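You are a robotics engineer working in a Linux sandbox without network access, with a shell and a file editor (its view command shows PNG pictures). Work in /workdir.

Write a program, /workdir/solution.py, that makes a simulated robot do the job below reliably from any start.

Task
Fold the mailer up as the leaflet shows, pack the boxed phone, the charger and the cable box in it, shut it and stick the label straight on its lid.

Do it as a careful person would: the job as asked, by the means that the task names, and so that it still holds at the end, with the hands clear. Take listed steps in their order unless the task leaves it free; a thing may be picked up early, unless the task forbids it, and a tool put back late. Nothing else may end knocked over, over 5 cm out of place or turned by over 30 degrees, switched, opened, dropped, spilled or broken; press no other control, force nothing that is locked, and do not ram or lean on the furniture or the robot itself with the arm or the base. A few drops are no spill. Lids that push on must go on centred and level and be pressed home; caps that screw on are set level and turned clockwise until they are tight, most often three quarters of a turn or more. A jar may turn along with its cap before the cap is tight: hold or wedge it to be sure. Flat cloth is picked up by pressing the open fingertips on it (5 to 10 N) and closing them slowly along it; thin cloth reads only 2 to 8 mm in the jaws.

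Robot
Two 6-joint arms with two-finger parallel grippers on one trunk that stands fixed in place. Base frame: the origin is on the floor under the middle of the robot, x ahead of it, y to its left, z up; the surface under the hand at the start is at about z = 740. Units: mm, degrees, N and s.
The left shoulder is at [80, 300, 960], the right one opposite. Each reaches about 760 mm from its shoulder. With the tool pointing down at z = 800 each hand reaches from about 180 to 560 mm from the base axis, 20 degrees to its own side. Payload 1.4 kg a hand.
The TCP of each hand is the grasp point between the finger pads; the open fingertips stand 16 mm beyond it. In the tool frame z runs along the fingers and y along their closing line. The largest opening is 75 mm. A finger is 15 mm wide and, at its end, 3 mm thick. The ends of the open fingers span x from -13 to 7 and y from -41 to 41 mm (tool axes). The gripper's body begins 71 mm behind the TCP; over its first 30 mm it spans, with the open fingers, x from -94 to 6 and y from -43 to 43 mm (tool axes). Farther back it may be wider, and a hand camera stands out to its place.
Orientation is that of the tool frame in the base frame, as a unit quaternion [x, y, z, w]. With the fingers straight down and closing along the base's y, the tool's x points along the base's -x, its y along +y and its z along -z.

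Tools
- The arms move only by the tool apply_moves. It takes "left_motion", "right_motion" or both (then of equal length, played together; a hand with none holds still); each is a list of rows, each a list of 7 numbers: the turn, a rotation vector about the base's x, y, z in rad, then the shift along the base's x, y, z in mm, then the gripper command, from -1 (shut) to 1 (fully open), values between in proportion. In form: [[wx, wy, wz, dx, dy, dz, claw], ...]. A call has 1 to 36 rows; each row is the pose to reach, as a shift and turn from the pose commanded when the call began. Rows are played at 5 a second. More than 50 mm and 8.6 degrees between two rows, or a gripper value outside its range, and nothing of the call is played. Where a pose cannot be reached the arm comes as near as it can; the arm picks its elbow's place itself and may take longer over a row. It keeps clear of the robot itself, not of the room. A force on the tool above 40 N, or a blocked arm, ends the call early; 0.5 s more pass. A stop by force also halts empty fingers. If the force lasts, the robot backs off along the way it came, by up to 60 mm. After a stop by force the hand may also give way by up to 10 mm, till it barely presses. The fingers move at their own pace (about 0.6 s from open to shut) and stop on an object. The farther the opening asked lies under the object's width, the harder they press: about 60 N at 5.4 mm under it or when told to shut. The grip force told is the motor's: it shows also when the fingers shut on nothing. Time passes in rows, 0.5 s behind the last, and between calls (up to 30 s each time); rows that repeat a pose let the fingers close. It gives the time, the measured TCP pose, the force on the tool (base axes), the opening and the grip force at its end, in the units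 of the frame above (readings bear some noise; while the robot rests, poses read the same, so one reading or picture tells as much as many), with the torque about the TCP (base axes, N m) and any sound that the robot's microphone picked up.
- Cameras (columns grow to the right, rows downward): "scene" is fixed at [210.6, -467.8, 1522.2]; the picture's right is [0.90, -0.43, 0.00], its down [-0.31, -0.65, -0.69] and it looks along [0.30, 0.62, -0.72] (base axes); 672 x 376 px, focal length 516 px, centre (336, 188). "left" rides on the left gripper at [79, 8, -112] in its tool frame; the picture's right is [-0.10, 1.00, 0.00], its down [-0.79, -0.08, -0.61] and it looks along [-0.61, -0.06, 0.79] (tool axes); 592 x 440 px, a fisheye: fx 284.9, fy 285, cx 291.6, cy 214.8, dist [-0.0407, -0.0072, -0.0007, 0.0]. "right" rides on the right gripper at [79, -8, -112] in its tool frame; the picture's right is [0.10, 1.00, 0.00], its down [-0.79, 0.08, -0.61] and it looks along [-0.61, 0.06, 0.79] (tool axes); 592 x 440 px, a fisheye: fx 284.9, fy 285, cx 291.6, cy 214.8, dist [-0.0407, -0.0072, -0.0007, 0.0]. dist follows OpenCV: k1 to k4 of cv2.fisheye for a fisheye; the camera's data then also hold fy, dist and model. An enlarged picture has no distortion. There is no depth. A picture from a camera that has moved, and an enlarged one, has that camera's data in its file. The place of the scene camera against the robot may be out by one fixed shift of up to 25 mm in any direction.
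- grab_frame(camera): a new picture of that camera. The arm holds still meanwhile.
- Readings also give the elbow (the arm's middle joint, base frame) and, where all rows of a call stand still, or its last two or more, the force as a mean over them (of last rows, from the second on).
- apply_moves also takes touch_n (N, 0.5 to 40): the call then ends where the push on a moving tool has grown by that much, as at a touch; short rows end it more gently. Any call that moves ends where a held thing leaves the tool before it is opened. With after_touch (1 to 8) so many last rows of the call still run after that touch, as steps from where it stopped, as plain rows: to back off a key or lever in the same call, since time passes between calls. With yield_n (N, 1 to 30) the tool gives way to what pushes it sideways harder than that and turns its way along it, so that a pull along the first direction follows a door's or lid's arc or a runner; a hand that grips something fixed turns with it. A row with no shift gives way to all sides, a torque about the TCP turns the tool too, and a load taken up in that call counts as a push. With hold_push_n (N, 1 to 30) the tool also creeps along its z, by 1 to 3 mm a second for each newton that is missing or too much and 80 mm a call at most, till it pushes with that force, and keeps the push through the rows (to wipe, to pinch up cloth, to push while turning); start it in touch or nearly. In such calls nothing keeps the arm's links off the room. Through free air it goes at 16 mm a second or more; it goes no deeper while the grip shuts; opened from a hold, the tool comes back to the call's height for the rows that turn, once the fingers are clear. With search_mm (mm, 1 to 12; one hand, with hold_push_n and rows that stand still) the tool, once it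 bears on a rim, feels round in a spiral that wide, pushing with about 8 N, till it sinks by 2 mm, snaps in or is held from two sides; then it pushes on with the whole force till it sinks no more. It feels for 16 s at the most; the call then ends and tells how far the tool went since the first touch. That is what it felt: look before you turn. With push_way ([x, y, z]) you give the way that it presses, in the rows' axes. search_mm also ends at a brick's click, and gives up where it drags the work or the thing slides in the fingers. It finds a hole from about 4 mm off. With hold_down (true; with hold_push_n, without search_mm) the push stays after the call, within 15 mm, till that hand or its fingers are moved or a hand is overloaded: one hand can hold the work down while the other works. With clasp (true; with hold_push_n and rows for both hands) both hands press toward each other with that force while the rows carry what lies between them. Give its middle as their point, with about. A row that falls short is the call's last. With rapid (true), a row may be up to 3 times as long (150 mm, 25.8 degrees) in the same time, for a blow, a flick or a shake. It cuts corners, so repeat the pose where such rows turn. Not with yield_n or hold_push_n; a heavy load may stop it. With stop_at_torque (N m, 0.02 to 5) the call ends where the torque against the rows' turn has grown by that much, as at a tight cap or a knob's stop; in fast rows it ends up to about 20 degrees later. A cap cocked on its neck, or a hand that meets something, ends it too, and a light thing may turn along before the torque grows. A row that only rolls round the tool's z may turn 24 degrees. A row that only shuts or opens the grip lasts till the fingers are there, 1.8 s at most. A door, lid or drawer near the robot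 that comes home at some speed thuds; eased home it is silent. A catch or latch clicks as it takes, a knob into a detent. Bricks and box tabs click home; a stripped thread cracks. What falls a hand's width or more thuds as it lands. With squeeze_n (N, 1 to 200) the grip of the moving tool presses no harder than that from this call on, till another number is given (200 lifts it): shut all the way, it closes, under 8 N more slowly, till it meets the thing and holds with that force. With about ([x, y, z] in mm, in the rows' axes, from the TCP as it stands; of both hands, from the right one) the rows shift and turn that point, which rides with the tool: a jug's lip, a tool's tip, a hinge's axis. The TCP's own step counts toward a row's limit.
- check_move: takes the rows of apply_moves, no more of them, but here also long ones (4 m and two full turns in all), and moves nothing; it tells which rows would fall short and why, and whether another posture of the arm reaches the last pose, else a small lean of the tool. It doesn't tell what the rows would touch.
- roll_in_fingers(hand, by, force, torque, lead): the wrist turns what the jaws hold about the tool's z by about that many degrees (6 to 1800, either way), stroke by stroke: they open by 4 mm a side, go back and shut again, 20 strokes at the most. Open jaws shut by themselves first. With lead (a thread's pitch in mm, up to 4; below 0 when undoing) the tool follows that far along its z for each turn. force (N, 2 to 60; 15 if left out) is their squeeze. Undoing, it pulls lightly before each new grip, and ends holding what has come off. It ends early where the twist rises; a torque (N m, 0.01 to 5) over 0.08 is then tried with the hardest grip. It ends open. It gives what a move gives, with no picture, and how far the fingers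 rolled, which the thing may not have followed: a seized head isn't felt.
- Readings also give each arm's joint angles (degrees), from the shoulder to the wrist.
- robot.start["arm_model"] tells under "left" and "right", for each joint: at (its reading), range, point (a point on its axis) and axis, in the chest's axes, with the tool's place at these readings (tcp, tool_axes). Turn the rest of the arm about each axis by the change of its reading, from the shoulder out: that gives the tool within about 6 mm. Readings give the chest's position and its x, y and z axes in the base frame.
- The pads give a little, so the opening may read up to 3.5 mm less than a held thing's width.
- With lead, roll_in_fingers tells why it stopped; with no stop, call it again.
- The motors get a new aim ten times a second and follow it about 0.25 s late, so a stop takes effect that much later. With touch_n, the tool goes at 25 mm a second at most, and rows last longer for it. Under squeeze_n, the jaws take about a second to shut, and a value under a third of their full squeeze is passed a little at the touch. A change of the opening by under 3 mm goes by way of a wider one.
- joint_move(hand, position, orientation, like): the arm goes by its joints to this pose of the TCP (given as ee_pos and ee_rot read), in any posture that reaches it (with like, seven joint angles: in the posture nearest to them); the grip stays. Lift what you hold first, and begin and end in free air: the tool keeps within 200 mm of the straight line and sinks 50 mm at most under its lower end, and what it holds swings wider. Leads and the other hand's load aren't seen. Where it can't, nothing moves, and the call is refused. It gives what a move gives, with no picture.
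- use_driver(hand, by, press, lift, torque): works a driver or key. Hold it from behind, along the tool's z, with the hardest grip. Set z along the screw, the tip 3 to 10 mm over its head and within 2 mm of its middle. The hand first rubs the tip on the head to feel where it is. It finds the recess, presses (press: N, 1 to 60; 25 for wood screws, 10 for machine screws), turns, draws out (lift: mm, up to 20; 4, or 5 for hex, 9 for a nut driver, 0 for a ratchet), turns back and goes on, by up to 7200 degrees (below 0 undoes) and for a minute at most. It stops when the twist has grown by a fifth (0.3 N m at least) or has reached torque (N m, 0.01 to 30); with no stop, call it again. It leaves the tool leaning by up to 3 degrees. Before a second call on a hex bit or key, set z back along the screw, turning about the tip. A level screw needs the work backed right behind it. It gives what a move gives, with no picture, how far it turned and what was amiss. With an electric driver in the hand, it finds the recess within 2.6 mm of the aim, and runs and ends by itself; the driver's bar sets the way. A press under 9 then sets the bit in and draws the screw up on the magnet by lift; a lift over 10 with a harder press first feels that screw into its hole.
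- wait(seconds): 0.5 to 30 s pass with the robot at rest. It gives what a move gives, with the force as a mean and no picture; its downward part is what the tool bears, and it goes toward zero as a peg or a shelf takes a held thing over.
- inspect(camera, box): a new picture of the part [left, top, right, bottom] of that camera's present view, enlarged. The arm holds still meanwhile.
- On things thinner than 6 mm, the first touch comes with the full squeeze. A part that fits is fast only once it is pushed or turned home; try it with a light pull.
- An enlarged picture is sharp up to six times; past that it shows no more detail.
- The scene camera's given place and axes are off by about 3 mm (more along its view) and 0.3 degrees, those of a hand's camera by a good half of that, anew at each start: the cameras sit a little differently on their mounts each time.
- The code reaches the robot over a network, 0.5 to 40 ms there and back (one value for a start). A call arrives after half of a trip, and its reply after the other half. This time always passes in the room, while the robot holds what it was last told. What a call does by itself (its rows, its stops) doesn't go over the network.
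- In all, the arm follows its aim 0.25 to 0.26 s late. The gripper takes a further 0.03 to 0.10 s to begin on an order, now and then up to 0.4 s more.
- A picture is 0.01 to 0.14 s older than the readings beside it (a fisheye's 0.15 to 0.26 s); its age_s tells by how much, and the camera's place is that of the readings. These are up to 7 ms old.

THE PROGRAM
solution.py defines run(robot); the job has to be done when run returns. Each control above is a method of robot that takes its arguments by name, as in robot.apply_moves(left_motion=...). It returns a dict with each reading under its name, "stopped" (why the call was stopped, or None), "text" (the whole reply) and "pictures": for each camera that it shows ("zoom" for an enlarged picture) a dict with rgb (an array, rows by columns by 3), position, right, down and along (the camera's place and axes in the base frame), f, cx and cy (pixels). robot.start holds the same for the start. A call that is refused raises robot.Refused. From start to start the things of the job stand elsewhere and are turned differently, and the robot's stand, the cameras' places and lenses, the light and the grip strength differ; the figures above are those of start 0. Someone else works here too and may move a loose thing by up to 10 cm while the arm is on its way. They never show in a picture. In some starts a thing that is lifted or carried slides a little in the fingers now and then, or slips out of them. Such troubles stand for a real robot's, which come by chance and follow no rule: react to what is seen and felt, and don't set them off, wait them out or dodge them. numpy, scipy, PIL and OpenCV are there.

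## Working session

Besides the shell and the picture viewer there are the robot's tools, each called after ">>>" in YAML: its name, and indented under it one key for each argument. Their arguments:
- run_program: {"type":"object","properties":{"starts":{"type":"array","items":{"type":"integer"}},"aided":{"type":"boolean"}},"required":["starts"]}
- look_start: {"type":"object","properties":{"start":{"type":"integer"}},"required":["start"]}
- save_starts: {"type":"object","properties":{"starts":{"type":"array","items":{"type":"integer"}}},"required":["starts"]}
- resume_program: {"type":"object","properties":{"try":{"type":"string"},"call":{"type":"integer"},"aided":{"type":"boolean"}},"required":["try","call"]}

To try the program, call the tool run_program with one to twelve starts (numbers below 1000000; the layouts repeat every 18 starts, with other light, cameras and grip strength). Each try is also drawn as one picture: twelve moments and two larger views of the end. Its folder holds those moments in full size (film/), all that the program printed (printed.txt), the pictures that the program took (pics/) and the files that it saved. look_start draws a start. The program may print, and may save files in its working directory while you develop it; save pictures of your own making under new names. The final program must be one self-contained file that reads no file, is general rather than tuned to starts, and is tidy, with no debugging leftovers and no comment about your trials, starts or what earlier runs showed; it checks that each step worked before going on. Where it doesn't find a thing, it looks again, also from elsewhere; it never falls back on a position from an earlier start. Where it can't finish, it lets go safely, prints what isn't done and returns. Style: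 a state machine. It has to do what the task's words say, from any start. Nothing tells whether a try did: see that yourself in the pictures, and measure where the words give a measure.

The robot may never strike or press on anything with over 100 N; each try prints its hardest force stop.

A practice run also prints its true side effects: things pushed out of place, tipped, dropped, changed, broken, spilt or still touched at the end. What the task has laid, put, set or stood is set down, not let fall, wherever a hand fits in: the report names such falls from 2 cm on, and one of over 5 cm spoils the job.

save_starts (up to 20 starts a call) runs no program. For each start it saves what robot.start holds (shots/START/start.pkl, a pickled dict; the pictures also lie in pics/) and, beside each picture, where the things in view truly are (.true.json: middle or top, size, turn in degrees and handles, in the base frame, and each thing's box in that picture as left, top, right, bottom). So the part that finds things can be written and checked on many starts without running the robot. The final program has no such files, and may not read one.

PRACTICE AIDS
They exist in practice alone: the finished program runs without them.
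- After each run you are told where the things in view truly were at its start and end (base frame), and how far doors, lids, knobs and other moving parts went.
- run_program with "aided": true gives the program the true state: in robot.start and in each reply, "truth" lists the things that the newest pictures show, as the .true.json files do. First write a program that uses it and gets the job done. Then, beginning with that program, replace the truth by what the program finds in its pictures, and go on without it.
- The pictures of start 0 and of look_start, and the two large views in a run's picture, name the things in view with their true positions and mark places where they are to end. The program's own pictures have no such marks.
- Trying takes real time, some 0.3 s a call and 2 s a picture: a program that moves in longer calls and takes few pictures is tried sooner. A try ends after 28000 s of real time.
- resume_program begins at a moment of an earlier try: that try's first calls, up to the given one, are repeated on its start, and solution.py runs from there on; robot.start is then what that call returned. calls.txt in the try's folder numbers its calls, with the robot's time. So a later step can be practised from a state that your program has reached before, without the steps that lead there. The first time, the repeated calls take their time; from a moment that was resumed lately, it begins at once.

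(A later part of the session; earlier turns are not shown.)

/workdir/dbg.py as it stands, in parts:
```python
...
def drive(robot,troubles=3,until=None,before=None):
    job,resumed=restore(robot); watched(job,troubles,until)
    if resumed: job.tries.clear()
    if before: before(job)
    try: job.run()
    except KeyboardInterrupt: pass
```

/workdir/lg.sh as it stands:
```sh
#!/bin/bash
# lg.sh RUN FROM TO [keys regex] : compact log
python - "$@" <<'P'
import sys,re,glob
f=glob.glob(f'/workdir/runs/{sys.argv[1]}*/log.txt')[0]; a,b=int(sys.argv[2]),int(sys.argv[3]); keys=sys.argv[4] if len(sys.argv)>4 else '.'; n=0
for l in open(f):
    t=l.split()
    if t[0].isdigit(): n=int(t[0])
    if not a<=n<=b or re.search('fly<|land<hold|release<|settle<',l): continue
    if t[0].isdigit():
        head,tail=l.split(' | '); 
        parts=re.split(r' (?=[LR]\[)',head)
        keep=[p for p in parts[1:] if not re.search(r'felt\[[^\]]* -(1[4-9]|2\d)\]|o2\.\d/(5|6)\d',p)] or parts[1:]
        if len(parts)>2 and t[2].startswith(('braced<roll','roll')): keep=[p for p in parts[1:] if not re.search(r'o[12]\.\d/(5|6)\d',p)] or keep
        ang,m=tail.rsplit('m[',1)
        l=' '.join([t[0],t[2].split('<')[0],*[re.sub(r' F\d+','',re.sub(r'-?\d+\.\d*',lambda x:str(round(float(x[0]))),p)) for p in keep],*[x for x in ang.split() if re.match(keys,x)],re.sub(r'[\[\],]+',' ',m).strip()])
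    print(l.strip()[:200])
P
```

>>> run_program:
  starts: [4,17,3,14,10,6,8,13]
  aided: true

```text
start 4: the program ran to its end; ended at 282 s after 147 calls; force stops 0; side effects: none; picture: runs/083_start4/film.png
truly, at the start (base frame, mm): mailer middle [271.0, -47.0, 741.0], turned -96.0 degrees; boxed phone middle [274.0, 269.0, 750.0], turned 97.0 degrees; mailer inside top [275.0, -47.0, 743.0], turned -96.0 degrees; charger middle [521.0, 208.0, 753.0], turned -2.0 degrees; cable box middle [400.0, 229.0, 749.0], turned 46.0 degrees; label middle [356.0, -353.0, 815.0], turned -58.0 degrees; mailer back wall middle [357.0, -56.0, 741.0], turned to -0.0 degrees (shut 90.0, open 0.0); mailer right back ear middle [343.0, -174.0, 741.0], turned to 0.0 degrees (shut 90.0, open 0.0); mailer right outer wall middle [257.0, -172.0, 741.0], turned to -0.0 degrees (shut 90.0, open 0.0); mailer left inner wall middle [292.0, 143.0, 741.0], turned to 0.0 degrees (shut 90.0, open 0.0); mailer lid middle [442.0, -66.0, 741.0], turned to -0.0 degrees (shut 90.0, open 0.0); mailer left wall top middle [288.0, 111.0, 741.0], turned to 0.0 degrees (shut 90.0, open 0.0); mailer right wall top middle [253.0, -205.0, 741.0], turned to 0.0 degrees (shut 90.0, open 0.0); mailer right lid wing middle [431.0, -172.0, 741.0], turned to 0.0 degrees (shut 90.0, open 0.0); mailer front wall middle [184.0, -37.0, 741.0], turned to 0.0 degrees (shut 90.0, open 0.0); mailer left outer wall middle [285.0, 79.0, 741.0], turned to -0.0 degrees (shut 90.0, open 0.0)
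truly, at the end (base frame, mm): mailer middle [271.0, -49.0, 742.0], turned -97.0 degrees; boxed phone middle [274.0, 269.0, 750.0], turned 97.0 degrees; mailer inside top [275.0, -49.0, 743.0], turned -97.0 degrees; charger middle [521.0, 208.0, 753.0], turned -2.0 degrees; cable box middle [400.0, 229.0, 749.0], turned 46.0 degrees; label middle [356.0, -353.0, 815.0], turned -58.0 degrees; label feeder middle [391.0, -331.0, 777.0], turned -58.0 degrees; mailer right inner wall middle [250.0, -239.0, 742.0], turned to -0.0 degrees (shut 90.0, open 0.0); mailer right wall top middle [253.0, -207.0, 742.0], turned to -0.0 degrees (shut 90.0, open 0.0); mailer right back ear middle [343.0, -176.0, 742.0], turned to 0.0 degrees (shut 90.0, open 0.0); mailer right outer wall middle [257.0, -174.0, 742.0], turned to 0.0 degrees (shut 90.0, open 0.0); mailer left inner wall middle [293.0, 141.0, 742.0], turned to -0.0 degrees (shut 90.0, open 0.0); mailer right lid wing middle [431.0, -174.0, 742.0], turned to 0.2 degrees (shut 90.0, open 0.0); mailer left wall top middle [289.0, 109.0, 742.0], turned to 0.1 degrees (shut 90.0, open 0.0); mailer right front ear middle [173.0, -157.0, 742.0], turned to 0.0 degrees (shut 90.0, open 0.0); air blower middle [207.0, -498.0, 797.0], turned -90.0 degrees
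truly, parts that move: mailer back wall turns from 90 (shut) to 0 (open) degrees: -0 at the start, -0 to 0.1 on the way, -0 at the end; mailer right back ear turns from 90 (shut) to 0 (open) degrees: 0 at the start, 0 to 0.1 on the way, 0 at the end; mailer right outer wall turns from 90 (shut) to 0 (open) degrees: -0 at the start, -0 to -0 on the way, 0 at the end; mailer left inner wall turns from 90 (shut) to 0 (open) degrees: 0 at the start, 0 to 0 on the way, -0 at the end; mailer lid turns from 90 (shut) to 0 (open) degrees: -0 at the start, -0.3 to 0.5 on the way, 0.4 at the end; mailer left wall top turns from 90 (shut) to 0 (open) degrees: 0 at the start, 0 to 0.1 on the way, 0.1 at the end; mailer right wall top turns from 90 (shut) to 0 (open) degrees: 0 at the start, 0 to 0 on the way, -0 at the end; mailer right lid wing turns from 90 (shut) to 0 (open) degrees: 0 at the start, 0 to 0.3 on the way, 0.2 at the end
survey:  m-96,271,-47 d[-0 4 -2] 
   CK 21 t18 cpu4
lift_flap: flap=18 m-96,270,-47 d[-0 4 0] 
   CK 49 t79 cpu9
raise_back: flap=18 m-96,270,-47 d[-0 3 -0] 
   CK 73 t134 cpu14
raise_back: flap=18 m-96,271,-48 d[-0 3 -0] 
   CK 97 t182 cpu18
raise_back: flap=18 m-97,271,-48 d[1 4 -2] 
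   CK 121 t231 cpu23
raise_back: flap=18 m-97,271,-49 d[1 4 -1] 
   CK 145 t278 cpu27
Not done: the job ends at the step raise_back.

start 17: the program ran to its end; ended at 276 s after 148 calls; force stops 0; side effects: none; picture: runs/083_start17/film.png
truly, at the start (base frame, mm): mailer middle [272.0, 4.0, 741.0], turned -114.0 degrees; boxed phone middle [386.0, 289.0, 750.0], turned -13.0 degrees; mailer inside top [276.0, 3.0, 743.0], turned -114.0 degrees; charger middle [600.0, 199.0, 753.0], turned 106.0 degrees; cable box middle [498.0, 134.0, 749.0], turned 142.0 degrees; label middle [430.0, -373.0, 815.0], turned -97.0 degrees; mailer left inner wall middle [349.0, 179.0, 741.0], turned to 0.0 degrees (shut 90.0, open 0.0); mailer left wall top middle [336.0, 150.0, 741.0], turned to 0.0 degrees (shut 90.0, open 0.0); mailer left outer wall middle [323.0, 120.0, 741.0], turned to -0.0 degrees (shut 90.0, open 0.0); mailer left back ear middle [398.0, 78.0, 741.0], turned to 0.0 degrees (shut 90.0, open 0.0); mailer right outer wall middle [221.0, -111.0, 741.0], turned to -0.0 degrees (shut 90.0, open 0.0); mailer left front ear middle [242.0, 147.0, 741.0], turned to -0.0 degrees (shut 90.0, open 0.0); mailer right wall top middle [208.0, -141.0, 741.0], turned to 0.0 degrees (shut 90.0, open 0.0); mailer right back ear middle [303.0, -139.0, 741.0], turned to 0.0 degrees (shut 90.0, open 0.0); mailer right inner wall middle [195.0, -171.0, 741.0], turned to 0.0 degrees (shut 90.0, open 0.0); mailer right front ear middle [146.0, -69.0, 741.0], turned to -0.0 degrees (shut 90.0, open 0.0)
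truly, at the end (base frame, mm): mailer middle [276.0, 2.0, 742.0], turned -114.0 degrees; boxed phone middle [386.0, 289.0, 750.0], turned -13.0 degrees; mailer inside top [280.0, 0.0, 743.0], turned -114.0 degrees; charger middle [600.0, 199.0, 753.0], turned 106.0 degrees; cable box middle [498.0, 134.0, 749.0], turned 142.0 degrees; label middle [430.0, -373.0, 815.0], turned -97.0 degrees; mailer left inner wall middle [354.0, 176.0, 742.0], turned to -0.0 degrees (shut 90.0, open 0.0); mailer left wall top middle [341.0, 147.0, 742.0], turned to 0.1 degrees (shut 90.0, open 0.0); label feeder middle [471.0, -379.0, 777.0], turned -97.0 degrees; mailer right lid wing middle [392.0, -166.0, 742.0], turned to 0.2 degrees (shut 90.0, open 0.0); mailer right back ear middle [307.0, -141.0, 742.0], turned to 0.0 degrees (shut 90.0, open 0.0); mailer left front ear middle [246.0, 144.0, 742.0], turned to 1.2 degrees (shut 90.0, open 0.0); mailer right inner wall middle [199.0, -173.0, 742.0], turned to -0.0 degrees (shut 90.0, open 0.0); mailer left outer wall middle [327.0, 117.0, 742.0], turned to 0.0 degrees (shut 90.0, open 0.0); mailer right wall top middle [212.0, -144.0, 742.0], turned to -0.0 degrees (shut 90.0, open 0.0); mailer right outer wall middle [225.0, -114.0, 742.0], turned to 0.0 degrees (shut 90.0, open 0.0)
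truly, parts that move: mailer left inner wall turns from 90 (shut) to 0 (open) degrees: 0 at the start, 0 to 0 on the way, -0 at the end; mailer left wall top turns from 90 (shut) to 0 (open) degrees: 0 at the start, 0 to 0.1 on the way, 0.1 at the end; mailer left outer wall turns from 90 (shut) to 0 (open) degrees: -0 at the start, -0 to 0.2 on the way, 0 at the end; mailer left back ear turns from 90 (shut) to 0 (open) degrees: 0 at the start, 0 to 1.4 on the way, 1.2 at the end; mailer right outer wall turns from 90 (shut) to 0 (open) degrees: -0 at the start, -0 to -0 on the way, 0 at the end; mailer left front ear turns from 90 (shut) to 0 (open) degrees: -0 at the start, -0 to 1.3 on the way, 1.2 at the end; mailer right wall top turns from 90 (shut) to 0 (open) degrees: 0 at the start, 0 to 0 on the way, -0 at the end; mailer right back ear turns from 90 (shut) to 0 (open) degrees: 0 at the start, 0 to 0.1 on the way, 0 at the end
survey:  m-114,272,4 d[1 6 -1] 
   CK 21 t18 cpu4
lift_flap: flap=20 m-114,275,3 d[1 7 1] 
   CK 50 t80 cpu9
raise_back: flap=21 m-114,275,3 d[1 6 2] 
   CK 74 t129 cpu13
raise_back: flap=21 m-114,276,2 d[1 5 3] 
   CK 98 t176 cpu17
raise_back: flap=21 m-114,276,2 d[1 5 3] 
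   CK 122 t223 cpu21
raise_back: flap=21 m-114,276,2 d[1 5 2] 
   CK 146 t271 cpu25
Not done: the job ends at the step raise_back.

start 3: the program ran to its end; ended at 275 s after 143 calls; force stops 0; side effects: none; picture: runs/083_start3/film.png
truly, at the start (base frame, mm): mailer middle [318.0, 62.0, 741.0], turned -132.0 degrees; boxed phone middle [343.0, 277.0, 750.0], turned -75.0 degrees; mailer inside top [321.0, 60.0, 743.0], turned -132.0 degrees; charger middle [567.0, 153.0, 753.0], turned 17.0 degrees; cable box middle [552.0, 239.0, 749.0], turned 54.0 degrees; label middle [305.0, -404.0, 815.0], turned -71.0 degrees; mailer right back ear middle [302.0, -83.0, 741.0], turned to 0.0 degrees (shut 90.0, open 0.0); mailer right lid wing middle [374.0, -133.0, 741.0], turned to 0.0 degrees (shut 90.0, open 0.0); mailer right outer wall middle [233.0, -31.0, 741.0], turned to -0.0 degrees (shut 90.0, open 0.0); mailer right wall top middle [211.0, -55.0, 741.0], turned to 0.0 degrees (shut 90.0, open 0.0); mailer back wall middle [383.0, 4.0, 741.0], turned to -0.0 degrees (shut 90.0, open 0.0); mailer right inner wall middle [189.0, -79.0, 741.0], turned to 0.0 degrees (shut 90.0, open 0.0); mailer lid middle [446.0, -54.0, 741.0], turned to -0.0 degrees (shut 90.0, open 0.0); mailer left front ear middle [334.0, 208.0, 741.0], turned to -0.0 degrees (shut 90.0, open 0.0); mailer tuck flap middle [506.0, -109.0, 741.0], turned to -0.0 degrees (shut 90.0, open 0.0); mailer right front ear middle [175.0, 33.0, 741.0], turned to -0.0 degrees (shut 90.0, open 0.0)
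truly, at the end (base frame, mm): mailer middle [317.0, 61.0, 742.0], turned -133.0 degrees; boxed phone middle [343.0, 277.0, 750.0], turned -75.0 degrees; mailer inside top [320.0, 58.0, 743.0], turned -133.0 degrees; charger middle [567.0, 153.0, 753.0], turned 17.0 degrees; cable box middle [552.0, 239.0, 749.0], turned 54.0 degrees; label middle [305.0, -404.0, 815.0], turned -71.0 degrees; label feeder middle [344.0, -391.0, 777.0], turned -71.0 degrees; mailer left front ear middle [334.0, 206.0, 742.0], turned to 1.1 degrees (shut 90.0, open 0.0); mailer right lid wing middle [368.0, -131.0, 773.0], turned to 0.4 degrees (shut 90.0, open 0.0); mailer left wall top middle [424.0, 178.0, 742.0], turned to 0.2 degrees (shut 90.0, open 0.0); mailer left inner wall middle [446.0, 202.0, 742.0], turned to -0.0 degrees (shut 90.0, open 0.0); mailer left outer wall middle [402.0, 154.0, 741.0], turned to -0.0 degrees (shut 90.0, open 0.0); mailer front wall middle [253.0, 119.0, 742.0], turned to 0.0 degrees (shut 90.0, open 0.0); mailer right back ear middle [300.0, -84.0, 745.0], turned to -0.0 degrees (shut 90.0, open 0.0); mailer tuck flap middle [490.0, -98.0, 815.0], turned to 21.1 degrees (shut 90.0, open 0.0); air blower middle [207.0, -498.0, 797.0], turned -90.0 degrees
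truly, parts that move: mailer right back ear turns from 90 (shut) to 0 (open) degrees: 0 at the start, 0 to 0.1 on the way, -0 at the end; mailer right lid wing turns from 90 (shut) to 0 (open) degrees: 0 at the start, 0 to 0.4 on the way, 0.4 at the end; mailer right outer wall turns from 90 (shut) to 0 (open) degrees: -0 at the start, -0.3 to -0 on the way, 0 at the end; mailer right wall top turns from 90 (shut) to 0 (open) degrees: 0 at the start, 0 to 0 on the way, 0 at the end; mailer back wall turns from 90 (shut) to 0 (open) degrees: -0 at the start, -0.1 to 25.7 on the way, 6.2 at the end; mailer right inner wall turns from 90 (shut) to 0 (open) degrees: 0 at the start, 0 to 0 on the way, 0 at the end; mailer lid turns from 90 (shut) to 0 (open) degrees: -0 at the start, -0.1 to 53.1 on the way, 19.4 at the end; mailer left front ear turns from 90 (shut) to 0 (open) degrees: -0 at the start, -0 to 1.1 on the way, 1.1 at the end
survey:  m-132,318,62 d[-1 -2 -1] 
   CK 21 t18 cpu4
lift_flap: flap=17 m-133,316,62 d[-0 -3 -2] 
   CK 46 t76 cpu9
raise_back: flap=22 m-133,316,62 d[0 -3 -3] 
   CK 70 t125 cpu13
raise_back: flap=22 m-133,316,62 d[-0 -3 -4] 
   CK 94 t174 cpu18
raise_back: back=6 lid=15 flap=21 m-133,317,61 d[-0 -4 -3] 
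   CK 118 t224 cpu23
raise_back: back=6 lid=19 flap=21 m-133,317,61 d[-0 -4 -4] 
   CK 141 t271 cpu26
Not done: the job ends at the step raise_back.

start 14: the program ran to its end; ended at 203 s after 114 calls; force stops 0; side effects: none; picture: runs/083_start14/film.png
truly, at the start (base frame, mm): mailer middle [352.0, -63.0, 741.0], turned 14.0 degrees; boxed phone middle [299.0, 326.0, 750.0], turned -86.0 degrees; mailer inside top [351.0, -59.0, 743.0], turned 14.0 degrees; charger middle [501.0, 255.0, 753.0], turned -21.0 degrees; cable box middle [525.0, 396.0, 749.0], turned -116.0 degrees; label middle [224.0, -308.0, 815.0], turned -119.0 degrees; mailer front wall middle [373.0, -147.0, 741.0], turned to 0.0 degrees (shut 90.0, open 0.0); mailer left outer wall middle [229.0, -93.0, 741.0], turned to -0.0 degrees (shut 90.0, open 0.0); mailer left front ear middle [257.0, -174.0, 741.0], turned to -0.0 degrees (shut 90.0, open 0.0); mailer left wall top middle [198.0, -101.0, 741.0], turned to -0.0 degrees (shut 90.0, open 0.0); mailer tuck flap middle [291.0, 184.0, 741.0], turned to -0.0 degrees (shut 90.0, open 0.0); mailer back wall middle [331.0, 22.0, 741.0], turned to -0.0 degrees (shut 90.0, open 0.0); mailer left back ear middle [216.0, -8.0, 741.0], turned to 0.0 degrees (shut 90.0, open 0.0); mailer left inner wall middle [166.0, -108.0, 741.0], turned to 0.0 degrees (shut 90.0, open 0.0); mailer right front ear middle [487.0, -117.0, 741.0], turned to -0.0 degrees (shut 90.0, open 0.0); mailer lid middle [310.0, 105.0, 741.0], turned to -0.0 degrees (shut 90.0, open 0.0)
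truly, at the end (base frame, mm): mailer middle [367.0, -51.0, 741.0], turned 14.0 degrees; mailer inside top [367.0, -47.0, 743.0], turned 14.0 degrees; charger middle [501.0, 255.0, 753.0], turned -21.0 degrees; cable box middle [525.0, 396.0, 749.0], turned -116.0 degrees; label middle [224.0, -308.0, 815.0], turned -119.0 degrees; mailer right lid wing middle [441.0, 97.0, 835.0], turned to 0.5 degrees (shut 90.0, open 0.0); mailer tuck flap middle [328.0, 109.0, 905.0], turned to 20.0 degrees (shut 90.0, open 0.0); mailer lid middle [337.0, 71.0, 835.0], turned to -0.2 degrees (shut 90.0, open 0.0); mailer right back ear middle [464.0, 50.0, 764.0], turned to 0.0 degrees (shut 90.0, open 0.0); mailer front wall middle [388.0, -135.0, 742.0], turned to 0.1 degrees (shut 90.0, open 0.0); mailer back wall middle [349.0, 22.0, 766.0], turned to 54.1 degrees (shut 90.0, open 0.0); mailer right front ear middle [503.0, -105.0, 742.0], turned to 0.1 degrees (shut 90.0, open 0.0); mailer right outer wall middle [490.0, -20.0, 742.0], turned to 0.1 degrees (shut 90.0, open 0.0); mailer right wall top middle [522.0, -12.0, 742.0], turned to -0.0 degrees (shut 90.0, open 0.0); mailer right inner wall middle [553.0, -4.0, 742.0], turned to -0.0 degrees (shut 90.0, open 0.0); mailer left front ear middle [273.0, -162.0, 742.0], turned to 0.2 degrees (shut 90.0, open 0.0)
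truly, parts that move: mailer front wall turns from 90 (shut) to 0 (open) degrees: 0 at the start, 0 to 0.1 on the way, 0.1 at the end; mailer left outer wall turns from 90 (shut) to 0 (open) degrees: -0 at the start, -0 to 0.1 on the way, 0.1 at the end; mailer left front ear turns from 90 (shut) to 0 (open) degrees: -0 at the start, -0 to 0.2 on the way, 0.2 at the end; mailer left wall top turns from 90 (shut) to 0 (open) degrees: -0 at the start, -0 to -0 on the way, 0 at the end; mailer tuck flap turns from 90 (shut) to 0 (open) degrees: -0 at the start, -0 to 43.9 on the way, 20 at the end; mailer back wall turns from 90 (shut) to 0 (open) degrees: -0 at the start, -0.1 to 119.1 on the way, 54.1 at the end; mailer left back ear turns from 90 (shut) to 0 (open) degrees: 0 at the start, 0 to 0.6 on the way, 0.6 at the end; mailer left inner wall turns from 90 (shut) to 0 (open) degrees: 0 at the start, 0 to 0 on the way, 0 at the end
survey:  m14,352,-63 d[1 -12 9] 
   CK 21 t18 cpu4
  slide 14,352,-63 for [  5 355 -54] -> 14,361,-65 #32 d[1 -10 8] 
lift_flap: flap=17 m14,361,-66 d[1 -11 9] 
   CK 60 t99 cpu15
  slide 14,361,-66 for [  5 350 -57] -> 14,361,-66 #71 d[1 -11 9] 
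raise_back: flap=21 back=65 m14,363,-63 d[1 -12 9] 
   CK 95 t169 cpu24
  track 106 FAILED 25/458 d[-99 14 27] back:64!54
  slide 14,363,-63 for [-85 381 -24] -> 14,367,-51 #106 d[-99 14 27] back:64!54
lift_front: the mailer is not where or as it should be
  track 109 FAILED 27/568 d[-99 14 27] back:64!54
look: the mailer is not where or as it should be
lift_front: flap=20 back=54 m14,367,-51 d[-99 14 27] back:64!54
   CK 110 t199 cpu26
  track 113 FAILED 31/555 d[-99 14 27] back:64!54
look: the mailer is not where or as it should be
lift_front: flap=20 back=54 m14,367,-51 d[-99 14 27] back:64!54
   CK 114 t203 cpu27

start 10: the program ran to its end; ended at 54 s after 40 calls; force stops 0; side effects: none; picture: runs/083_start10/film.png
truly, at the start (base frame, mm): mailer middle [359.0, -2.0, 741.0], turned -91.0 degrees; boxed phone middle [293.0, 288.0, 750.0], turned -84.0 degrees; mailer inside top [363.0, -2.0, 743.0], turned -91.0 degrees; charger middle [450.0, 286.0, 753.0], turned 91.0 degrees; cable box middle [505.0, 185.0, 749.0], turned 11.0 degrees; label middle [465.0, -295.0, 815.0], turned -103.0 degrees; mailer right outer wall middle [357.0, -128.0, 741.0], turned to -0.0 degrees (shut 90.0, open 0.0); mailer left inner wall middle [363.0, 190.0, 741.0], turned to 0.0 degrees (shut 90.0, open 0.0); mailer right front ear middle [272.0, -118.0, 741.0], turned to -0.0 degrees (shut 90.0, open 0.0); mailer right wall top middle [357.0, -160.0, 741.0], turned to 0.0 degrees (shut 90.0, open 0.0); mailer left wall top middle [362.0, 157.0, 741.0], turned to 0.0 degrees (shut 90.0, open 0.0); mailer front wall middle [273.0, 0.0, 741.0], turned to 0.0 degrees (shut 90.0, open 0.0); mailer right inner wall middle [356.0, -193.0, 741.0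], turned to 0.0 degrees (shut 90.0, open 0.0); mailer left outer wall middle [362.0, 124.0, 741.0], turned to -0.0 degrees (shut 90.0, open 0.0); mailer left front ear middle [276.0, 118.0, 741.0], turned to -0.0 degrees (shut 90.0, open 0.0); mailer right back ear middle [443.0, -121.0, 741.0], turned to 0.0 degrees (shut 90.0, open 0.0)
truly, at the end (base frame, mm): mailer middle [343.0, 3.0, 742.0], turned -92.0 degrees; boxed phone middle [293.0, 288.0, 750.0], turned -84.0 degrees; mailer inside top [347.0, 3.0, 743.0], turned -92.0 degrees; charger middle [450.0, 286.0, 753.0], turned 91.0 degrees; cable box middle [505.0, 185.0, 749.0], turned 11.0 degrees; label middle [465.0, -295.0, 815.0], turned -103.0 degrees; mailer right outer wall middle [339.0, -123.0, 742.0], turned to 0.0 degrees (shut 90.0, open 0.0); mailer right wall top middle [337.0, -156.0, 742.0], turned to -0.0 degrees (shut 90.0, open 0.0); mailer right back ear middle [425.0, -119.0, 742.0], turned to 0.0 degrees (shut 90.0, open 0.0); mailer right inner wall middle [336.0, -188.0, 742.0], turned to -0.0 degrees (shut 90.0, open 0.0); mailer right front ear middle [253.0, -112.0, 742.0], turned to 0.0 degrees (shut 90.0, open 0.0); mailer left inner wall middle [351.0, 194.0, 742.0], turned to -0.0 degrees (shut 90.0, open 0.0); mailer back wall middle [431.0, 0.0, 742.0], turned to -0.0 degrees (shut 90.0, open 0.0); mailer left wall top middle [349.0, 162.0, 742.0], turned to -0.0 degrees (shut 90.0, open 0.0); mailer front wall middle [257.0, 6.0, 742.0], turned to 0.1 degrees (shut 90.0, open 0.0); mailer right lid wing middle [513.0, -110.0, 742.0], turned to 0.0 degrees (shut 90.0, open 0.0)
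truly, parts that move: mailer right outer wall turns from 90 (shut) to 0 (open) degrees: -0 at the start, -0 to -0 on the way, 0 at the end; mailer left inner wall turns from 90 (shut) to 0 (open) degrees: 0 at the start, 0 to 0 on the way, -0 at the end; mailer right front ear turns from 90 (shut) to 0 (open) degrees: -0 at the start, -0 to -0 on the way, 0 at the end; mailer right wall top turns from 90 (shut) to 0 (open) degrees: 0 at the start, 0 to 0 on the way, -0 at the end; mailer left wall top turns from 90 (shut) to 0 (open) degrees: 0 at the start, 0 to 0 on the way, -0 at the end; mailer front wall turns from 90 (shut) to 0 (open) degrees: 0 at the start, 0 to 0.1 on the way, 0.1 at the end; mailer right inner wall turns from 90 (shut) to 0 (open) degrees: 0 at the start, 0 to 0 on the way, -0 at the end; mailer left outer wall turns from 90 (shut) to 0 (open) degrees: -0 at the start, -0 to -0 on the way, 0 at the end
survey:  m-91,359,-2 d[-1 0 -5] 
   CK 21 t18 cpu4
  track 32 FAILED 383/709 d[-30 -29 -10] 
  slide -91,359,-2 for [-122  314   -7] -> -92,343,3 #32 d[-30 -29 -10] 
lift_flap: the mailer is not where or as it should be
  track 35 FAILED 397/766 d[-30 -29 -10] 
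look: the mailer is not where or as it should be
lift_flap:  m-92,343,3 d[-30 -29 -10] 
   CK 36 t52 cpu19
  track 39 FAILED 382/745 d[-30 -29 -10] 
look: the mailer is not where or as it should be
lift_flap:  m-92,343,3 d[-30 -29 -10] 
   CK 40 t54 cpu19

start 6: the program ran to its end; ended at 529 s after 272 calls; force stops 0; side effects: none; picture: runs/083_start6/film.png
truly, at the start (base frame, mm): mailer middle [362.0, 18.0, 741.0], turned -87.0 degrees; boxed phone middle [376.0, 323.0, 750.0], turned 114.0 degrees; mailer inside top [366.0, 18.0, 743.0], turned -87.0 degrees; charger middle [692.0, 336.0, 753.0], turned -168.0 degrees; cable box middle [553.0, 329.0, 749.0], turned -134.0 degrees; label middle [394.0, -283.0, 815.0], turned -109.0 degrees; air blower middle [307.0, -448.0, 797.0], turned -90.0 degrees; dust brush middle [307.0, -514.0, 780.0], turned -90.0 degrees; spray bottle middle [307.0, -580.0, 796.0], turned -90.0 degrees; label feeder middle [433.0, -297.0, 777.0], turned -109.0 degrees; mailer left inner wall middle [352.0, 209.0, 741.0], turned to 0.0 degrees (shut 90.0, open 0.0); yellow cloth middle [439.0, -497.0, 760.0], its own corners [[509.0, -534.0, 749.0], [435.0, -497.0, 741.0], [380.0, -509.0, 757.0], [415.0, -438.0, 752.0]], 19% lying open; mailer left wall top middle [353.0, 176.0, 741.0], turned to 0.0 degrees (shut 90.0, open 0.0); mailer left front ear middle [270.0, 131.0, 741.0], turned to -0.0 degrees (shut 90.0, open 0.0); mailer left outer wall middle [355.0, 144.0, 741.0], turned to -0.0 degrees (shut 90.0, open 0.0); mailer left back ear middle [441.0, 141.0, 741.0], turned to 0.0 degrees (shut 90.0, open 0.0)
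truly, at the end (base frame, mm): mailer middle [304.0, 67.0, 741.0], turned -81.0 degrees; boxed phone middle [373.0, 334.0, 750.0], turned 104.0 degrees; mailer inside top [308.0, 68.0, 743.0], turned -81.0 degrees; charger middle [692.0, 336.0, 753.0], turned -168.0 degrees; cable box middle [553.0, 329.0, 749.0], turned -134.0 degrees; label middle [394.0, -283.0, 815.0], turned -109.0 degrees; mailer left back ear middle [370.0, 198.0, 742.0], turned to 0.0 degrees (shut 90.0, open 0.0); mailer left outer wall middle [284.0, 191.0, 742.0], turned to 0.1 degrees (shut 90.0, open 0.0); mailer left wall top middle [278.0, 224.0, 742.0], turned to 0.3 degrees (shut 90.0, open 0.0); label feeder middle [433.0, -297.0, 777.0], turned -109.0 degrees; mailer left inner wall middle [273.0, 255.0, 742.0], turned to 0.2 degrees (shut 90.0, open 0.0); mailer left lid wing middle [458.0, 200.0, 742.0], turned to 0.1 degrees (shut 90.0, open 0.0); mailer back wall middle [390.0, 81.0, 742.0], turned to 0.0 degrees (shut 90.0, open 0.0); air blower middle [307.0, -448.0, 797.0], turned -90.0 degrees; mailer left front ear middle [200.0, 170.0, 742.0], turned to 0.0 degrees (shut 90.0, open 0.0); mailer lid middle [474.0, 95.0, 742.0], turned to -0.0 degrees (shut 90.0, open 0.0)
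truly, parts that move: mailer left inner wall turns from 90 (shut) to 0 (open) degrees: 0 at the start, 0 to 0.2 on the way, 0.2 at the end; mailer left wall top turns from 90 (shut) to 0 (open) degrees: 0 at the start, 0 to 0.3 on the way, 0.3 at the end; mailer left front ear turns from 90 (shut) to 0 (open) degrees: -0 at the start, -0 to -0 on the way, 0 at the end; mailer left outer wall turns from 90 (shut) to 0 (open) degrees: -0 at the start, -0 to 0.2 on the way, 0.1 at the end; mailer left back ear turns from 90 (shut) to 0 (open) degrees: 0 at the start, 0 to 0 on the way, 0 at the end; mailer right front ear turns from 90 (shut) to 0 (open) degrees: -0 at the start, -0 to -0 on the way, 0 at the end; mailer right wall top turns from 90 (shut) to 0 (open) degrees: 0 at the start, 0 to 0 on the way, -0 at the end; mailer right inner wall turns from 90 (shut) to 0 (open) degrees: 0 at the start, 0 to 0 on the way, 0 at the end
survey:  m-87,362,18 d[1 4 1] 
   CK 21 t19 cpu3
  slide -87,362,18 for [-56 336  34] -> -85,345,17 #32 d[-0 3 2] 
  slide -85,345,17 for [-55 348  64] -> -86,341,44 #43 d[0 3 3] 
  slide -86,341,44 for [-66 314  62] -> -84,326,52 #53 d[1 4 3] 
  slide -84,326,52 for [-63 315  40] -> -82,317,49 #64 d[0 4 3] 
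  slide -82,317,49 for [-62 321  52] -> -82,317,49 #74 d[0 4 3] 
  slide -82,317,49 for [-62 321  52] -> -82,317,50 #84 d[0 3 3] 
  slide -82,317,50 for [-62 320  53] -> -82,317,50 #94 d[1 4 3] 
  slide -82,317,50 for [-61 321  53] -> -81,317,50 #104 d[0 4 3] 
lift_flap: the mailer does not get to its place
lift_flap:  m-81,317,50 d[0 5 3] 
   CK 108 t202 cpu47
  slide -81,317,50 for [-61 322  53] -> -81,317,50 #118 d[0 4 3] 
  slide -81,317,50 for [-61 321  53] -> -81,317,50 #128 d[0 3 3] 
  slide -81,317,50 for [-61 320  53] -> -81,316,50 #138 d[0 4 3] 
  slide -81,316,50 for [-61 320  53] -> -81,316,50 #148 d[1 4 4] 
  slide -81,316,50 for [-70 305  69] -> -82,309,54 #158 d[1 4 3] 
  slide -82,309,54 for [-71 298  72] -> -83,303,57 #168 d[1 3 4] 
  slide -83,303,57 for [-72 306  76] -> -82,303,60 #178 d[0 4 4] 
  slide -82,303,60 for [-72 307  79] -> -81,303,63 #188 d[-0 4 3] 
lift_flap: the mailer does not get to its place
lift_flap:  m-81,303,63 d[-0 4 3] 
   CK 192 t366 cpu85
  slide -81,303,63 for [-71 307  81] -> -81,304,67 #202 d[1 4 3] 
  slide -81,304,67 for [-70 308  70] -> -81,304,67 #212 d[1 4 3] 
  slide -81,304,67 for [-70 308  70] -> -81,304,67 #222 d[1 4 3] 
  slide -81,304,67 for [-70 308  70] -> -81,304,67 #232 d[1 4 3] 
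  slide -81,304,67 for [-70 308  70] -> -81,304,67 #242 d[1 4 3] 
  slide -81,304,67 for [-70 308  70] -> -81,304,67 #252 d[1 4 3] 
  slide -81,304,67 for [-70 308  70] -> -81,304,67 #262 d[1 4 3] 
  slide -81,304,67 for [-70 308  70] -> -81,304,67 #272 d[1 4 3] 
lift_flap: the mailer does not get to its place

start 8: the program ran to its end; ended at 664 s after 290 calls; force stops 0; side effects: none; picture: runs/083_start8/film.png
truly, at the start (base frame, mm): mailer middle [422.0, 51.0, 741.0], turned -93.0 degrees; boxed phone middle [392.0, 347.0, 750.0], turned 111.0 degrees; mailer inside top [426.0, 51.0, 743.0], turned -93.0 degrees; charger middle [522.0, 318.0, 753.0], turned -114.0 degrees; cable box middle [656.0, 274.0, 749.0], turned 95.0 degrees; label middle [496.0, -229.0, 815.0], turned -87.0 degrees; mailer right front ear middle [330.0, -62.0, 741.0], turned to -0.0 degrees (shut 90.0, open 0.0); mailer front wall middle [336.0, 56.0, 741.0], turned to 0.0 degrees (shut 90.0, open 0.0); mailer right outer wall middle [415.0, -75.0, 741.0], turned to -0.0 degrees (shut 90.0, open 0.0); mailer right wall top middle [413.0, -108.0, 741.0], turned to 0.0 degrees (shut 90.0, open 0.0); mailer right inner wall middle [411.0, -140.0, 741.0], turned to 0.0 degrees (shut 90.0, open 0.0); mailer left front ear middle [344.0, 174.0, 741.0], turned to -0.0 degrees (shut 90.0, open 0.0); mailer left inner wall middle [433.0, 242.0, 741.0], turned to 0.0 degrees (shut 90.0, open 0.0); mailer left wall top middle [431.0, 209.0, 741.0], turned to 0.0 degrees (shut 90.0, open 0.0); mailer left outer wall middle [430.0, 177.0, 741.0], turned to -0.0 degrees (shut 90.0, open 0.0); mailer right back ear middle [501.0, -72.0, 741.0], turned to 0.0 degrees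 (shut 90.0, open 0.0)
truly, at the end (base frame, mm): mailer middle [327.0, 57.0, 742.0], turned -77.0 degrees; boxed phone middle [392.0, 347.0, 750.0], turned 111.0 degrees; mailer inside top [331.0, 58.0, 743.0], turned -77.0 degrees; charger middle [522.0, 318.0, 753.0], turned -114.0 degrees; cable box middle [656.0, 274.0, 749.0], turned 95.0 degrees; label middle [496.0, -229.0, 815.0], turned -87.0 degrees; mailer left inner wall middle [283.0, 243.0, 742.0], turned to -0.0 degrees (shut 90.0, open 0.0); mailer left wall top middle [291.0, 212.0, 742.0], turned to 0.4 degrees (shut 90.0, open 0.0); air blower middle [307.0, -448.0, 797.0], turned -90.0 degrees; mailer left outer wall middle [298.0, 180.0, 742.0], turned to -0.0 degrees (shut 90.0, open 0.0); mailer left back ear middle [383.0, 192.0, 742.0], turned to 1.2 degrees (shut 90.0, open 0.0); mailer right inner wall middle [372.0, -129.0, 742.0], turned to -0.0 degrees (shut 90.0, open 0.0); mailer left lid wing middle [471.0, 201.0, 742.0], turned to 0.6 degrees (shut 90.0, open 0.0); mailer left front ear middle [217.0, 153.0, 742.0], turned to 0.0 degrees (shut 90.0, open 0.0); dust brush middle [307.0, -514.0, 780.0], turned -90.0 degrees; label feeder middle [537.0, -227.0, 777.0], turned -87.0 degrees
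truly, parts that move: mailer right front ear turns from 90 (shut) to 0 (open) degrees: -0 at the start, -0 to -0 on the way, 0 at the end; mailer front wall turns from 90 (shut) to 0 (open) degrees: 0 at the start, 0 to 0.2 on the way, 0.2 at the end; mailer right outer wall turns from 90 (shut) to 0 (open) degrees: -0 at the start, -0 to 0.2 on the way, 0 at the end; mailer right wall top turns from 90 (shut) to 0 (open) degrees: 0 at the start, 0 to 0 on the way, -0 at the end; mailer right inner wall turns from 90 (shut) to 0 (open) degrees: 0 at the start, 0 to 0 on the way, -0 at the end; mailer left front ear turns from 90 (shut) to 0 (open) degrees: -0 at the start, -0 to -0 on the way, 0 at the end; mailer left inner wall turns from 90 (shut) to 0 (open) degrees: 0 at the start, 0 to 0 on the way, -0 at the end; mailer left wall top turns from 90 (shut) to 0 (open) degrees: 0 at the start, 0 to 0.4 on the way, 0.4 at the end
survey:  m-93,422,51 d[0 -3 0] 
   CK 21 t19 cpu4
  slide -93,422,51 for [-53 344  66] -> -86,384,63 #32 d[0 -2 -2] 
  slide -86,384,63 for [-56 337  61] -> -82,354,59 #42 d[0 -1 -1] 
  slide -82,354,59 for [-62 323  58] -> -81,332,54 #52 d[1 -2 -0] 
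  slide -81,332,54 for [-60 330  69] -> -80,334,59 #62 d[1 -2 -0] 
  slide -80,334,59 for [-59 332  59] -> -80,335,60 #72 d[1 -2 -0] 
  slide -80,335,60 for [-59 333  60] -> -80,335,60 #82 d[1 -2 0] 
  slide -80,335,60 for [-59 333  60] -> -80,336,62 #92 d[1 -1 -0] 
  slide -80,336,62 for [-59 335  62] -> -79,337,63 #102 d[-0 -2 -0] 
lift_flap: the mailer does not get to its place
lift_flap:  m-79,337,63 d[-0 -2 -0] 
   CK 106 t231 cpu55
  slide -79,337,63 for [-59 335  63] -> -79,338,63 #116 d[-0 -2 1] 
  slide -79,338,63 for [-59 336  64] -> -79,339,64 #126 d[0 -2 1] 
  slide -79,339,64 for [-59 337  80] -> -78,341,69 #136 d[1 -2 0] 
  slide -78,341,69 for [-57 339  69] -> -78,341,69 #146 d[1 -2 1] 
  slide -78,341,69 for [-57 339  70] -> -78,342,70 #156 d[1 -2 0] 
  slide -78,342,70 for [-67 310  70] -> -77,322,68 #166 d[-0 -2 1] 
STOPPED 186 stopped in row 12 (left hand): the arm was blocked (hand on something outside); the commanded pose is now the measured one
lift_flap: the move was stopped: stopped in row 12 (left hand): the arm was blocked (hand on something outside); the commanded pose is now the measured one
lift_flap: flap=18 m-77,317,68 d[1 -2 0] 
   CK 192 t450 cpu103
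raise_back: flap=18 m-77,321,65 d[1 -2 0] 
   CK 216 t507 cpu107
raise_back: flap=18 m-77,324,62 d[0 -3 1] 
   CK 240 t557 cpu111
raise_back: flap=18 m-77,325,60 d[1 -3 1] 
   CK 264 t606 cpu115
raise_back: flap=18 m-77,327,57 d[1 -2 1] 
   CK 288 t658 cpu120
Not done: the job ends at the step raise_back.

start 13: the program ran to its end; ended at 521 s after 270 calls; force stops 0; side effects: none; picture: runs/083_start13/film.png
truly, at the start (base frame, mm): mailer middle [465.0, -72.0, 741.0], turned -123.0 degrees; boxed phone middle [519.0, 200.0, 750.0], turned 71.0 degrees; mailer inside top [468.0, -74.0, 743.0], turned -123.0 degrees; charger middle [650.0, 252.0, 753.0], turned 180.0 degrees; cable box middle [656.0, 158.0, 749.0], turned 38.0 degrees; label middle [449.0, -421.0, 815.0], turned -102.0 degrees; mailer right front ear middle [328.0, -124.0, 741.0], turned to -0.0 degrees (shut 90.0, open 0.0); mailer right outer wall middle [396.0, -177.0, 741.0], turned to -0.0 degrees (shut 90.0, open 0.0); mailer right wall top middle [378.0, -205.0, 741.0], turned to 0.0 degrees (shut 90.0, open 0.0); mailer right inner wall middle [360.0, -232.0, 741.0], turned to 0.0 degrees (shut 90.0, open 0.0); mailer front wall middle [392.0, -24.0, 741.0], turned to 0.0 degrees (shut 90.0, open 0.0); mailer right back ear middle [472.0, -218.0, 741.0], turned to 0.0 degrees (shut 90.0, open 0.0); mailer back wall middle [538.0, -119.0, 741.0], turned to -0.0 degrees (shut 90.0, open 0.0); mailer left front ear middle [458.0, 74.0, 741.0], turned to -0.0 degrees (shut 90.0, open 0.0); mailer right lid wing middle [552.0, -256.0, 741.0], turned to 0.0 degrees (shut 90.0, open 0.0); mailer left outer wall middle [534.0, 34.0, 741.0], turned to -0.0 degrees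 (shut 90.0, open 0.0)
truly, at the end (base frame, mm): mailer middle [463.0, -44.0, 742.0], turned -129.0 degrees; boxed phone middle [519.0, 203.0, 750.0], turned 73.0 degrees; mailer inside top [466.0, -47.0, 743.0], turned -129.0 degrees; charger middle [650.0, 252.0, 753.0], turned 180.0 degrees; cable box middle [656.0, 158.0, 749.0], turned 38.0 degrees; label middle [449.0, -421.0, 815.0], turned -102.0 degrees; mailer right back ear middle [455.0, -190.0, 742.0], turned to 0.1 degrees (shut 90.0, open 0.0); mailer right lid wing middle [531.0, -236.0, 742.0], turned to 0.1 degrees (shut 90.0, open 0.0); mailer right outer wall middle [384.0, -142.0, 742.0], turned to 0.0 degrees (shut 90.0, open 0.0); mailer right wall top middle [363.0, -168.0, 742.0], turned to -0.0 degrees (shut 90.0, open 0.0); mailer back wall middle [531.0, -99.0, 742.0], turned to -0.0 degrees (shut 90.0, open 0.0); mailer right inner wall middle [343.0, -193.0, 742.0], turned to -0.0 degrees (shut 90.0, open 0.0); mailer lid middle [597.0, -153.0, 742.0], turned to 0.0 degrees (shut 90.0, open 0.0); mailer right front ear middle [322.0, -83.0, 742.0], turned to 0.0 degrees (shut 90.0, open 0.0); mailer tuck flap middle [661.0, -204.0, 741.0], turned to 0.0 degrees (shut 90.0, open 0.0); label feeder middle [489.0, -429.0, 777.0], turned -102.0 degrees
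truly, parts that move: mailer right front ear turns from 90 (shut) to 0 (open) degrees: -0 at the start, -0 to -0 on the way, 0 at the end; mailer right outer wall turns from 90 (shut) to 0 (open) degrees: -0 at the start, -0 to 0.1 on the way, 0 at the end; mailer right wall top turns from 90 (shut) to 0 (open) degrees: 0 at the start, 0 to 0 on the way, -0 at the end; mailer right inner wall turns from 90 (shut) to 0 (open) degrees: 0 at the start, 0 to 0 on the way, -0 at the end; mailer front wall turns from 90 (shut) to 0 (open) degrees: 0 at the start, 0 to 0.2 on the way, 0.1 at the end; mailer right back ear turns from 90 (shut) to 0 (open) degrees: 0 at the start, 0 to 0.1 on the way, 0.1 at the end; mailer back wall turns from 90 (shut) to 0 (open) degrees: -0 at the start, -0 to -0 on the way, -0 at the end; mailer left front ear turns from 90 (shut) to 0 (open) degrees: -0 at the start, -0 to -0 on the way, 0 at the end
survey:  m-123,465,-72 d[-1 3 -4] 
   CK 21 t20 cpu4
  slide -123,465,-72 for [-164  483  -46] -> -125,474,-57 #32 d[0 4 -5] 
  slide -125,474,-57 for [-165  478  -47] -> -125,473,-55 #42 d[-0 3 -6] 
  slide -125,473,-55 for [-165  491  -46] -> -125,477,-55 #52 d[-1 3 -6] 
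  slide -125,477,-55 for [-166  480  -46] -> -126,478,-52 #62 d[-0 3 -7] 
  slide -126,478,-52 for [-166  481  -44] -> -127,474,-47 #72 d[-0 4 -7] 
  slide -127,474,-47 for [-157  463  -54] -> -128,457,-42 #82 d[-0 3 -6] 
  slide -128,457,-42 for [-158  475  -63] -> -128,457,-43 #92 d[0 4 -7] 
  slide -128,457,-43 for [-158  476  -65] -> -128,457,-43 #102 d[0 3 -7] 
lift_flap: the mailer does not get to its place
lift_flap:  m-128,457,-43 d[-0 4 -6] 
   CK 106 t190 cpu42
  slide -128,457,-43 for [-158  476  -64] -> -128,458,-44 #116 d[0 3 -7] 
  slide -128,458,-44 for [-158  476  -66] -> -128,459,-45 #126 d[0 3 -6] 
  slide -128,459,-45 for [-158  462  -51] -> -128,458,-44 #136 d[-0 3 -7] 
  slide -128,458,-44 for [-158  461  -51] -> -128,458,-44 #146 d[-0 3 -7] 
  slide -128,458,-44 for [-158  476  -66] -> -128,459,-46 #156 d[-0 3 -6] 
  slide -128,459,-46 for [-158  462  -52] -> -128,458,-45 #166 d[-0 3 -7] 
  slide -128,458,-45 for [-158  461  -52] -> -128,458,-45 #176 d[-0 3 -7] 
  slide -128,458,-45 for [-158  476  -52] -> -128,461,-45 #186 d[-0 3 -7] 
lift_flap: the mailer does not get to its place
lift_flap:  m-128,461,-45 d[-0 3 -7] 
   CK 190 t358 cpu78
  slide -128,461,-45 for [-158  464  -52] -> -128,461,-45 #200 d[-0 3 -7] 
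  slide -128,461,-45 for [-158  464  -52] -> -128,460,-45 #210 d[-0 3 -7] 
  slide -128,460,-45 for [-158  463  -52] -> -128,460,-44 #220 d[-1 3 -7] 
  slide -128,460,-44 for [-159  478  -51] -> -128,461,-44 #230 d[-1 4 -7] 
  slide -128,461,-44 for [-159  465  -51] -> -128,461,-44 #240 d[-1 3 -7] 
  slide -128,461,-44 for [-159  464  -51] -> -129,460,-44 #250 d[0 3 -7] 
  slide -129,460,-44 for [-159  478  -51] -> -129,463,-44 #260 d[-0 4 -8] 
  slide -129,463,-44 for [-159  467  -52] -> -129,463,-44 #270 d[-0 3 -8] 
lift_flap: the mailer does not get to its place
```

```bash
cd /workdir
./lg.sh 083_start8 24 31 'xx' | cut -c1-140; ./lg.sh 083_start4 49 70 'flap|lid|back' | cut -c1-150;  ./lg.sh 083_start14 78 92 'flap|lid|back' | cut -c1-150
```

```text
25 land L[1 6 10] e[0 1 2] felt[0 0 -1] o64/0 422  51 -93  0
26 land L[3 6 -1] e[1 1 1] felt[0 0 -9] o64/0 422  51 -93  0
27 slide L[-13 -63 0] e[0 7 2] felt[0 -4 -9] o64/0 386  62 -86  0
28 slide L[-15 -69 8] e[-2 2 -1] felt[1 0 0] o64/0 384  63 -86  0
29 slide L[-13 -70 56 ] e[0 1 0] felt[0 0 0] o64/0 384  63 -86  0
track 32  560/576 d[0 -2 -2]
track 51  273/280 d[0 3 -1]
52 hold L[-104 8 20] e[1 4 0] felt[0 0 0] flap=18 270  -47 -96  0
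track 56  81/83 d[0 3 -2]
57 push R[82 261 2] e[1 0 1] felt[-1 0 -1] flap=18 270  -47 -96  0
58 braced R[80 240 68] e[-1 -6 -1] felt[0 0 1] flap=18 270  -47 -96  0
59 braced R[76 217 107] e[-2 -6 -2] felt[1 0 1] flap=18 270  -47 -96  0
60 braced R[73 188 136] e[-1 -5 -2] felt[0 0 0] 270  -47 -96  0
61 braced R[67 150 158] e[-2 -6 -1] felt[1 0 1] 270  -47 -96  0
62 braced R[67 109 173] e[0 -6 -1] felt[0 0 0] 270  -47 -96  0
63 braced R[65 66 181] e[0 -4 0] felt[0 0 0] 270  -47 -96  0
64 braced R[63 25 182] e[0 -2 0] felt[-1 0 -1] 270  -47 -96  0
65 braced R[63 -19 169] e[2 -3 0] felt[-2 0 -2] 270  -47 -96  0
66 braced R[62 -56 146] e[2 -1 -1] felt[-3 0 -3] 270  -47 -96  0
68 braced R[99 182 173] e[0 0 0] felt[0 -1 1] 270  -47 -96  0
===== look
track 72  424/443 d[-0 3 -0]
===== raise_back
79 push L[79 266 0] e[2 2 -1] felt[0 -1 -1] flap=17 364  -63 14  0
80 braced L[78 246 61] e[4 4 0 ] felt[-1 -2 -1] flap=27 lid=9 back=9 364  -63 14  0
81 braced L[80 220 104 ] e[12 1 -2] felt[-3 -2 0] flap=29 lid=14 back=20 363  -63 14  0
82 braced L[80 187 142 ] e[16 -3 0] felt[-3 -2 -1] flap=29 lid=14 back=34 363  -63 14  0
83 braced L[60 148 171] e[-1 -3 1] felt[0 -1 1] flap=28 lid=13 back=49 363  -63 14  0
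84 braced L[56 104 189] e[-2 -3 0] felt[0 0 1] flap=27 lid=12 back=64 363  -63 14  0
85 braced L[57 60 196] e[1 1 0] felt[-1 -1 0] flap=26 lid=12 back=77 363  -63 14  0
86 braced L[56 12 194] e[2 -1 0] felt[0 0 0] flap=26 lid=10 back=92 363  -63 14  0
87 braced L[54 -33 182 ] e[1 0 1 ] felt[-1 0 0] flap=25 lid=9 back=105 363  -63 14  0
88 braced L[53 -75 157] e[2 0 0] felt[-1 0 -1] flap=25 lid=9 back=119 363  -63 14  0
90 braced L[75 219 177 ] e[2 3 0] felt[0 -2 -2] flap=21 back=65 363  -63 14  0
===== look
track 94  268/347 d[1 -12 9]
===== lift_front
```

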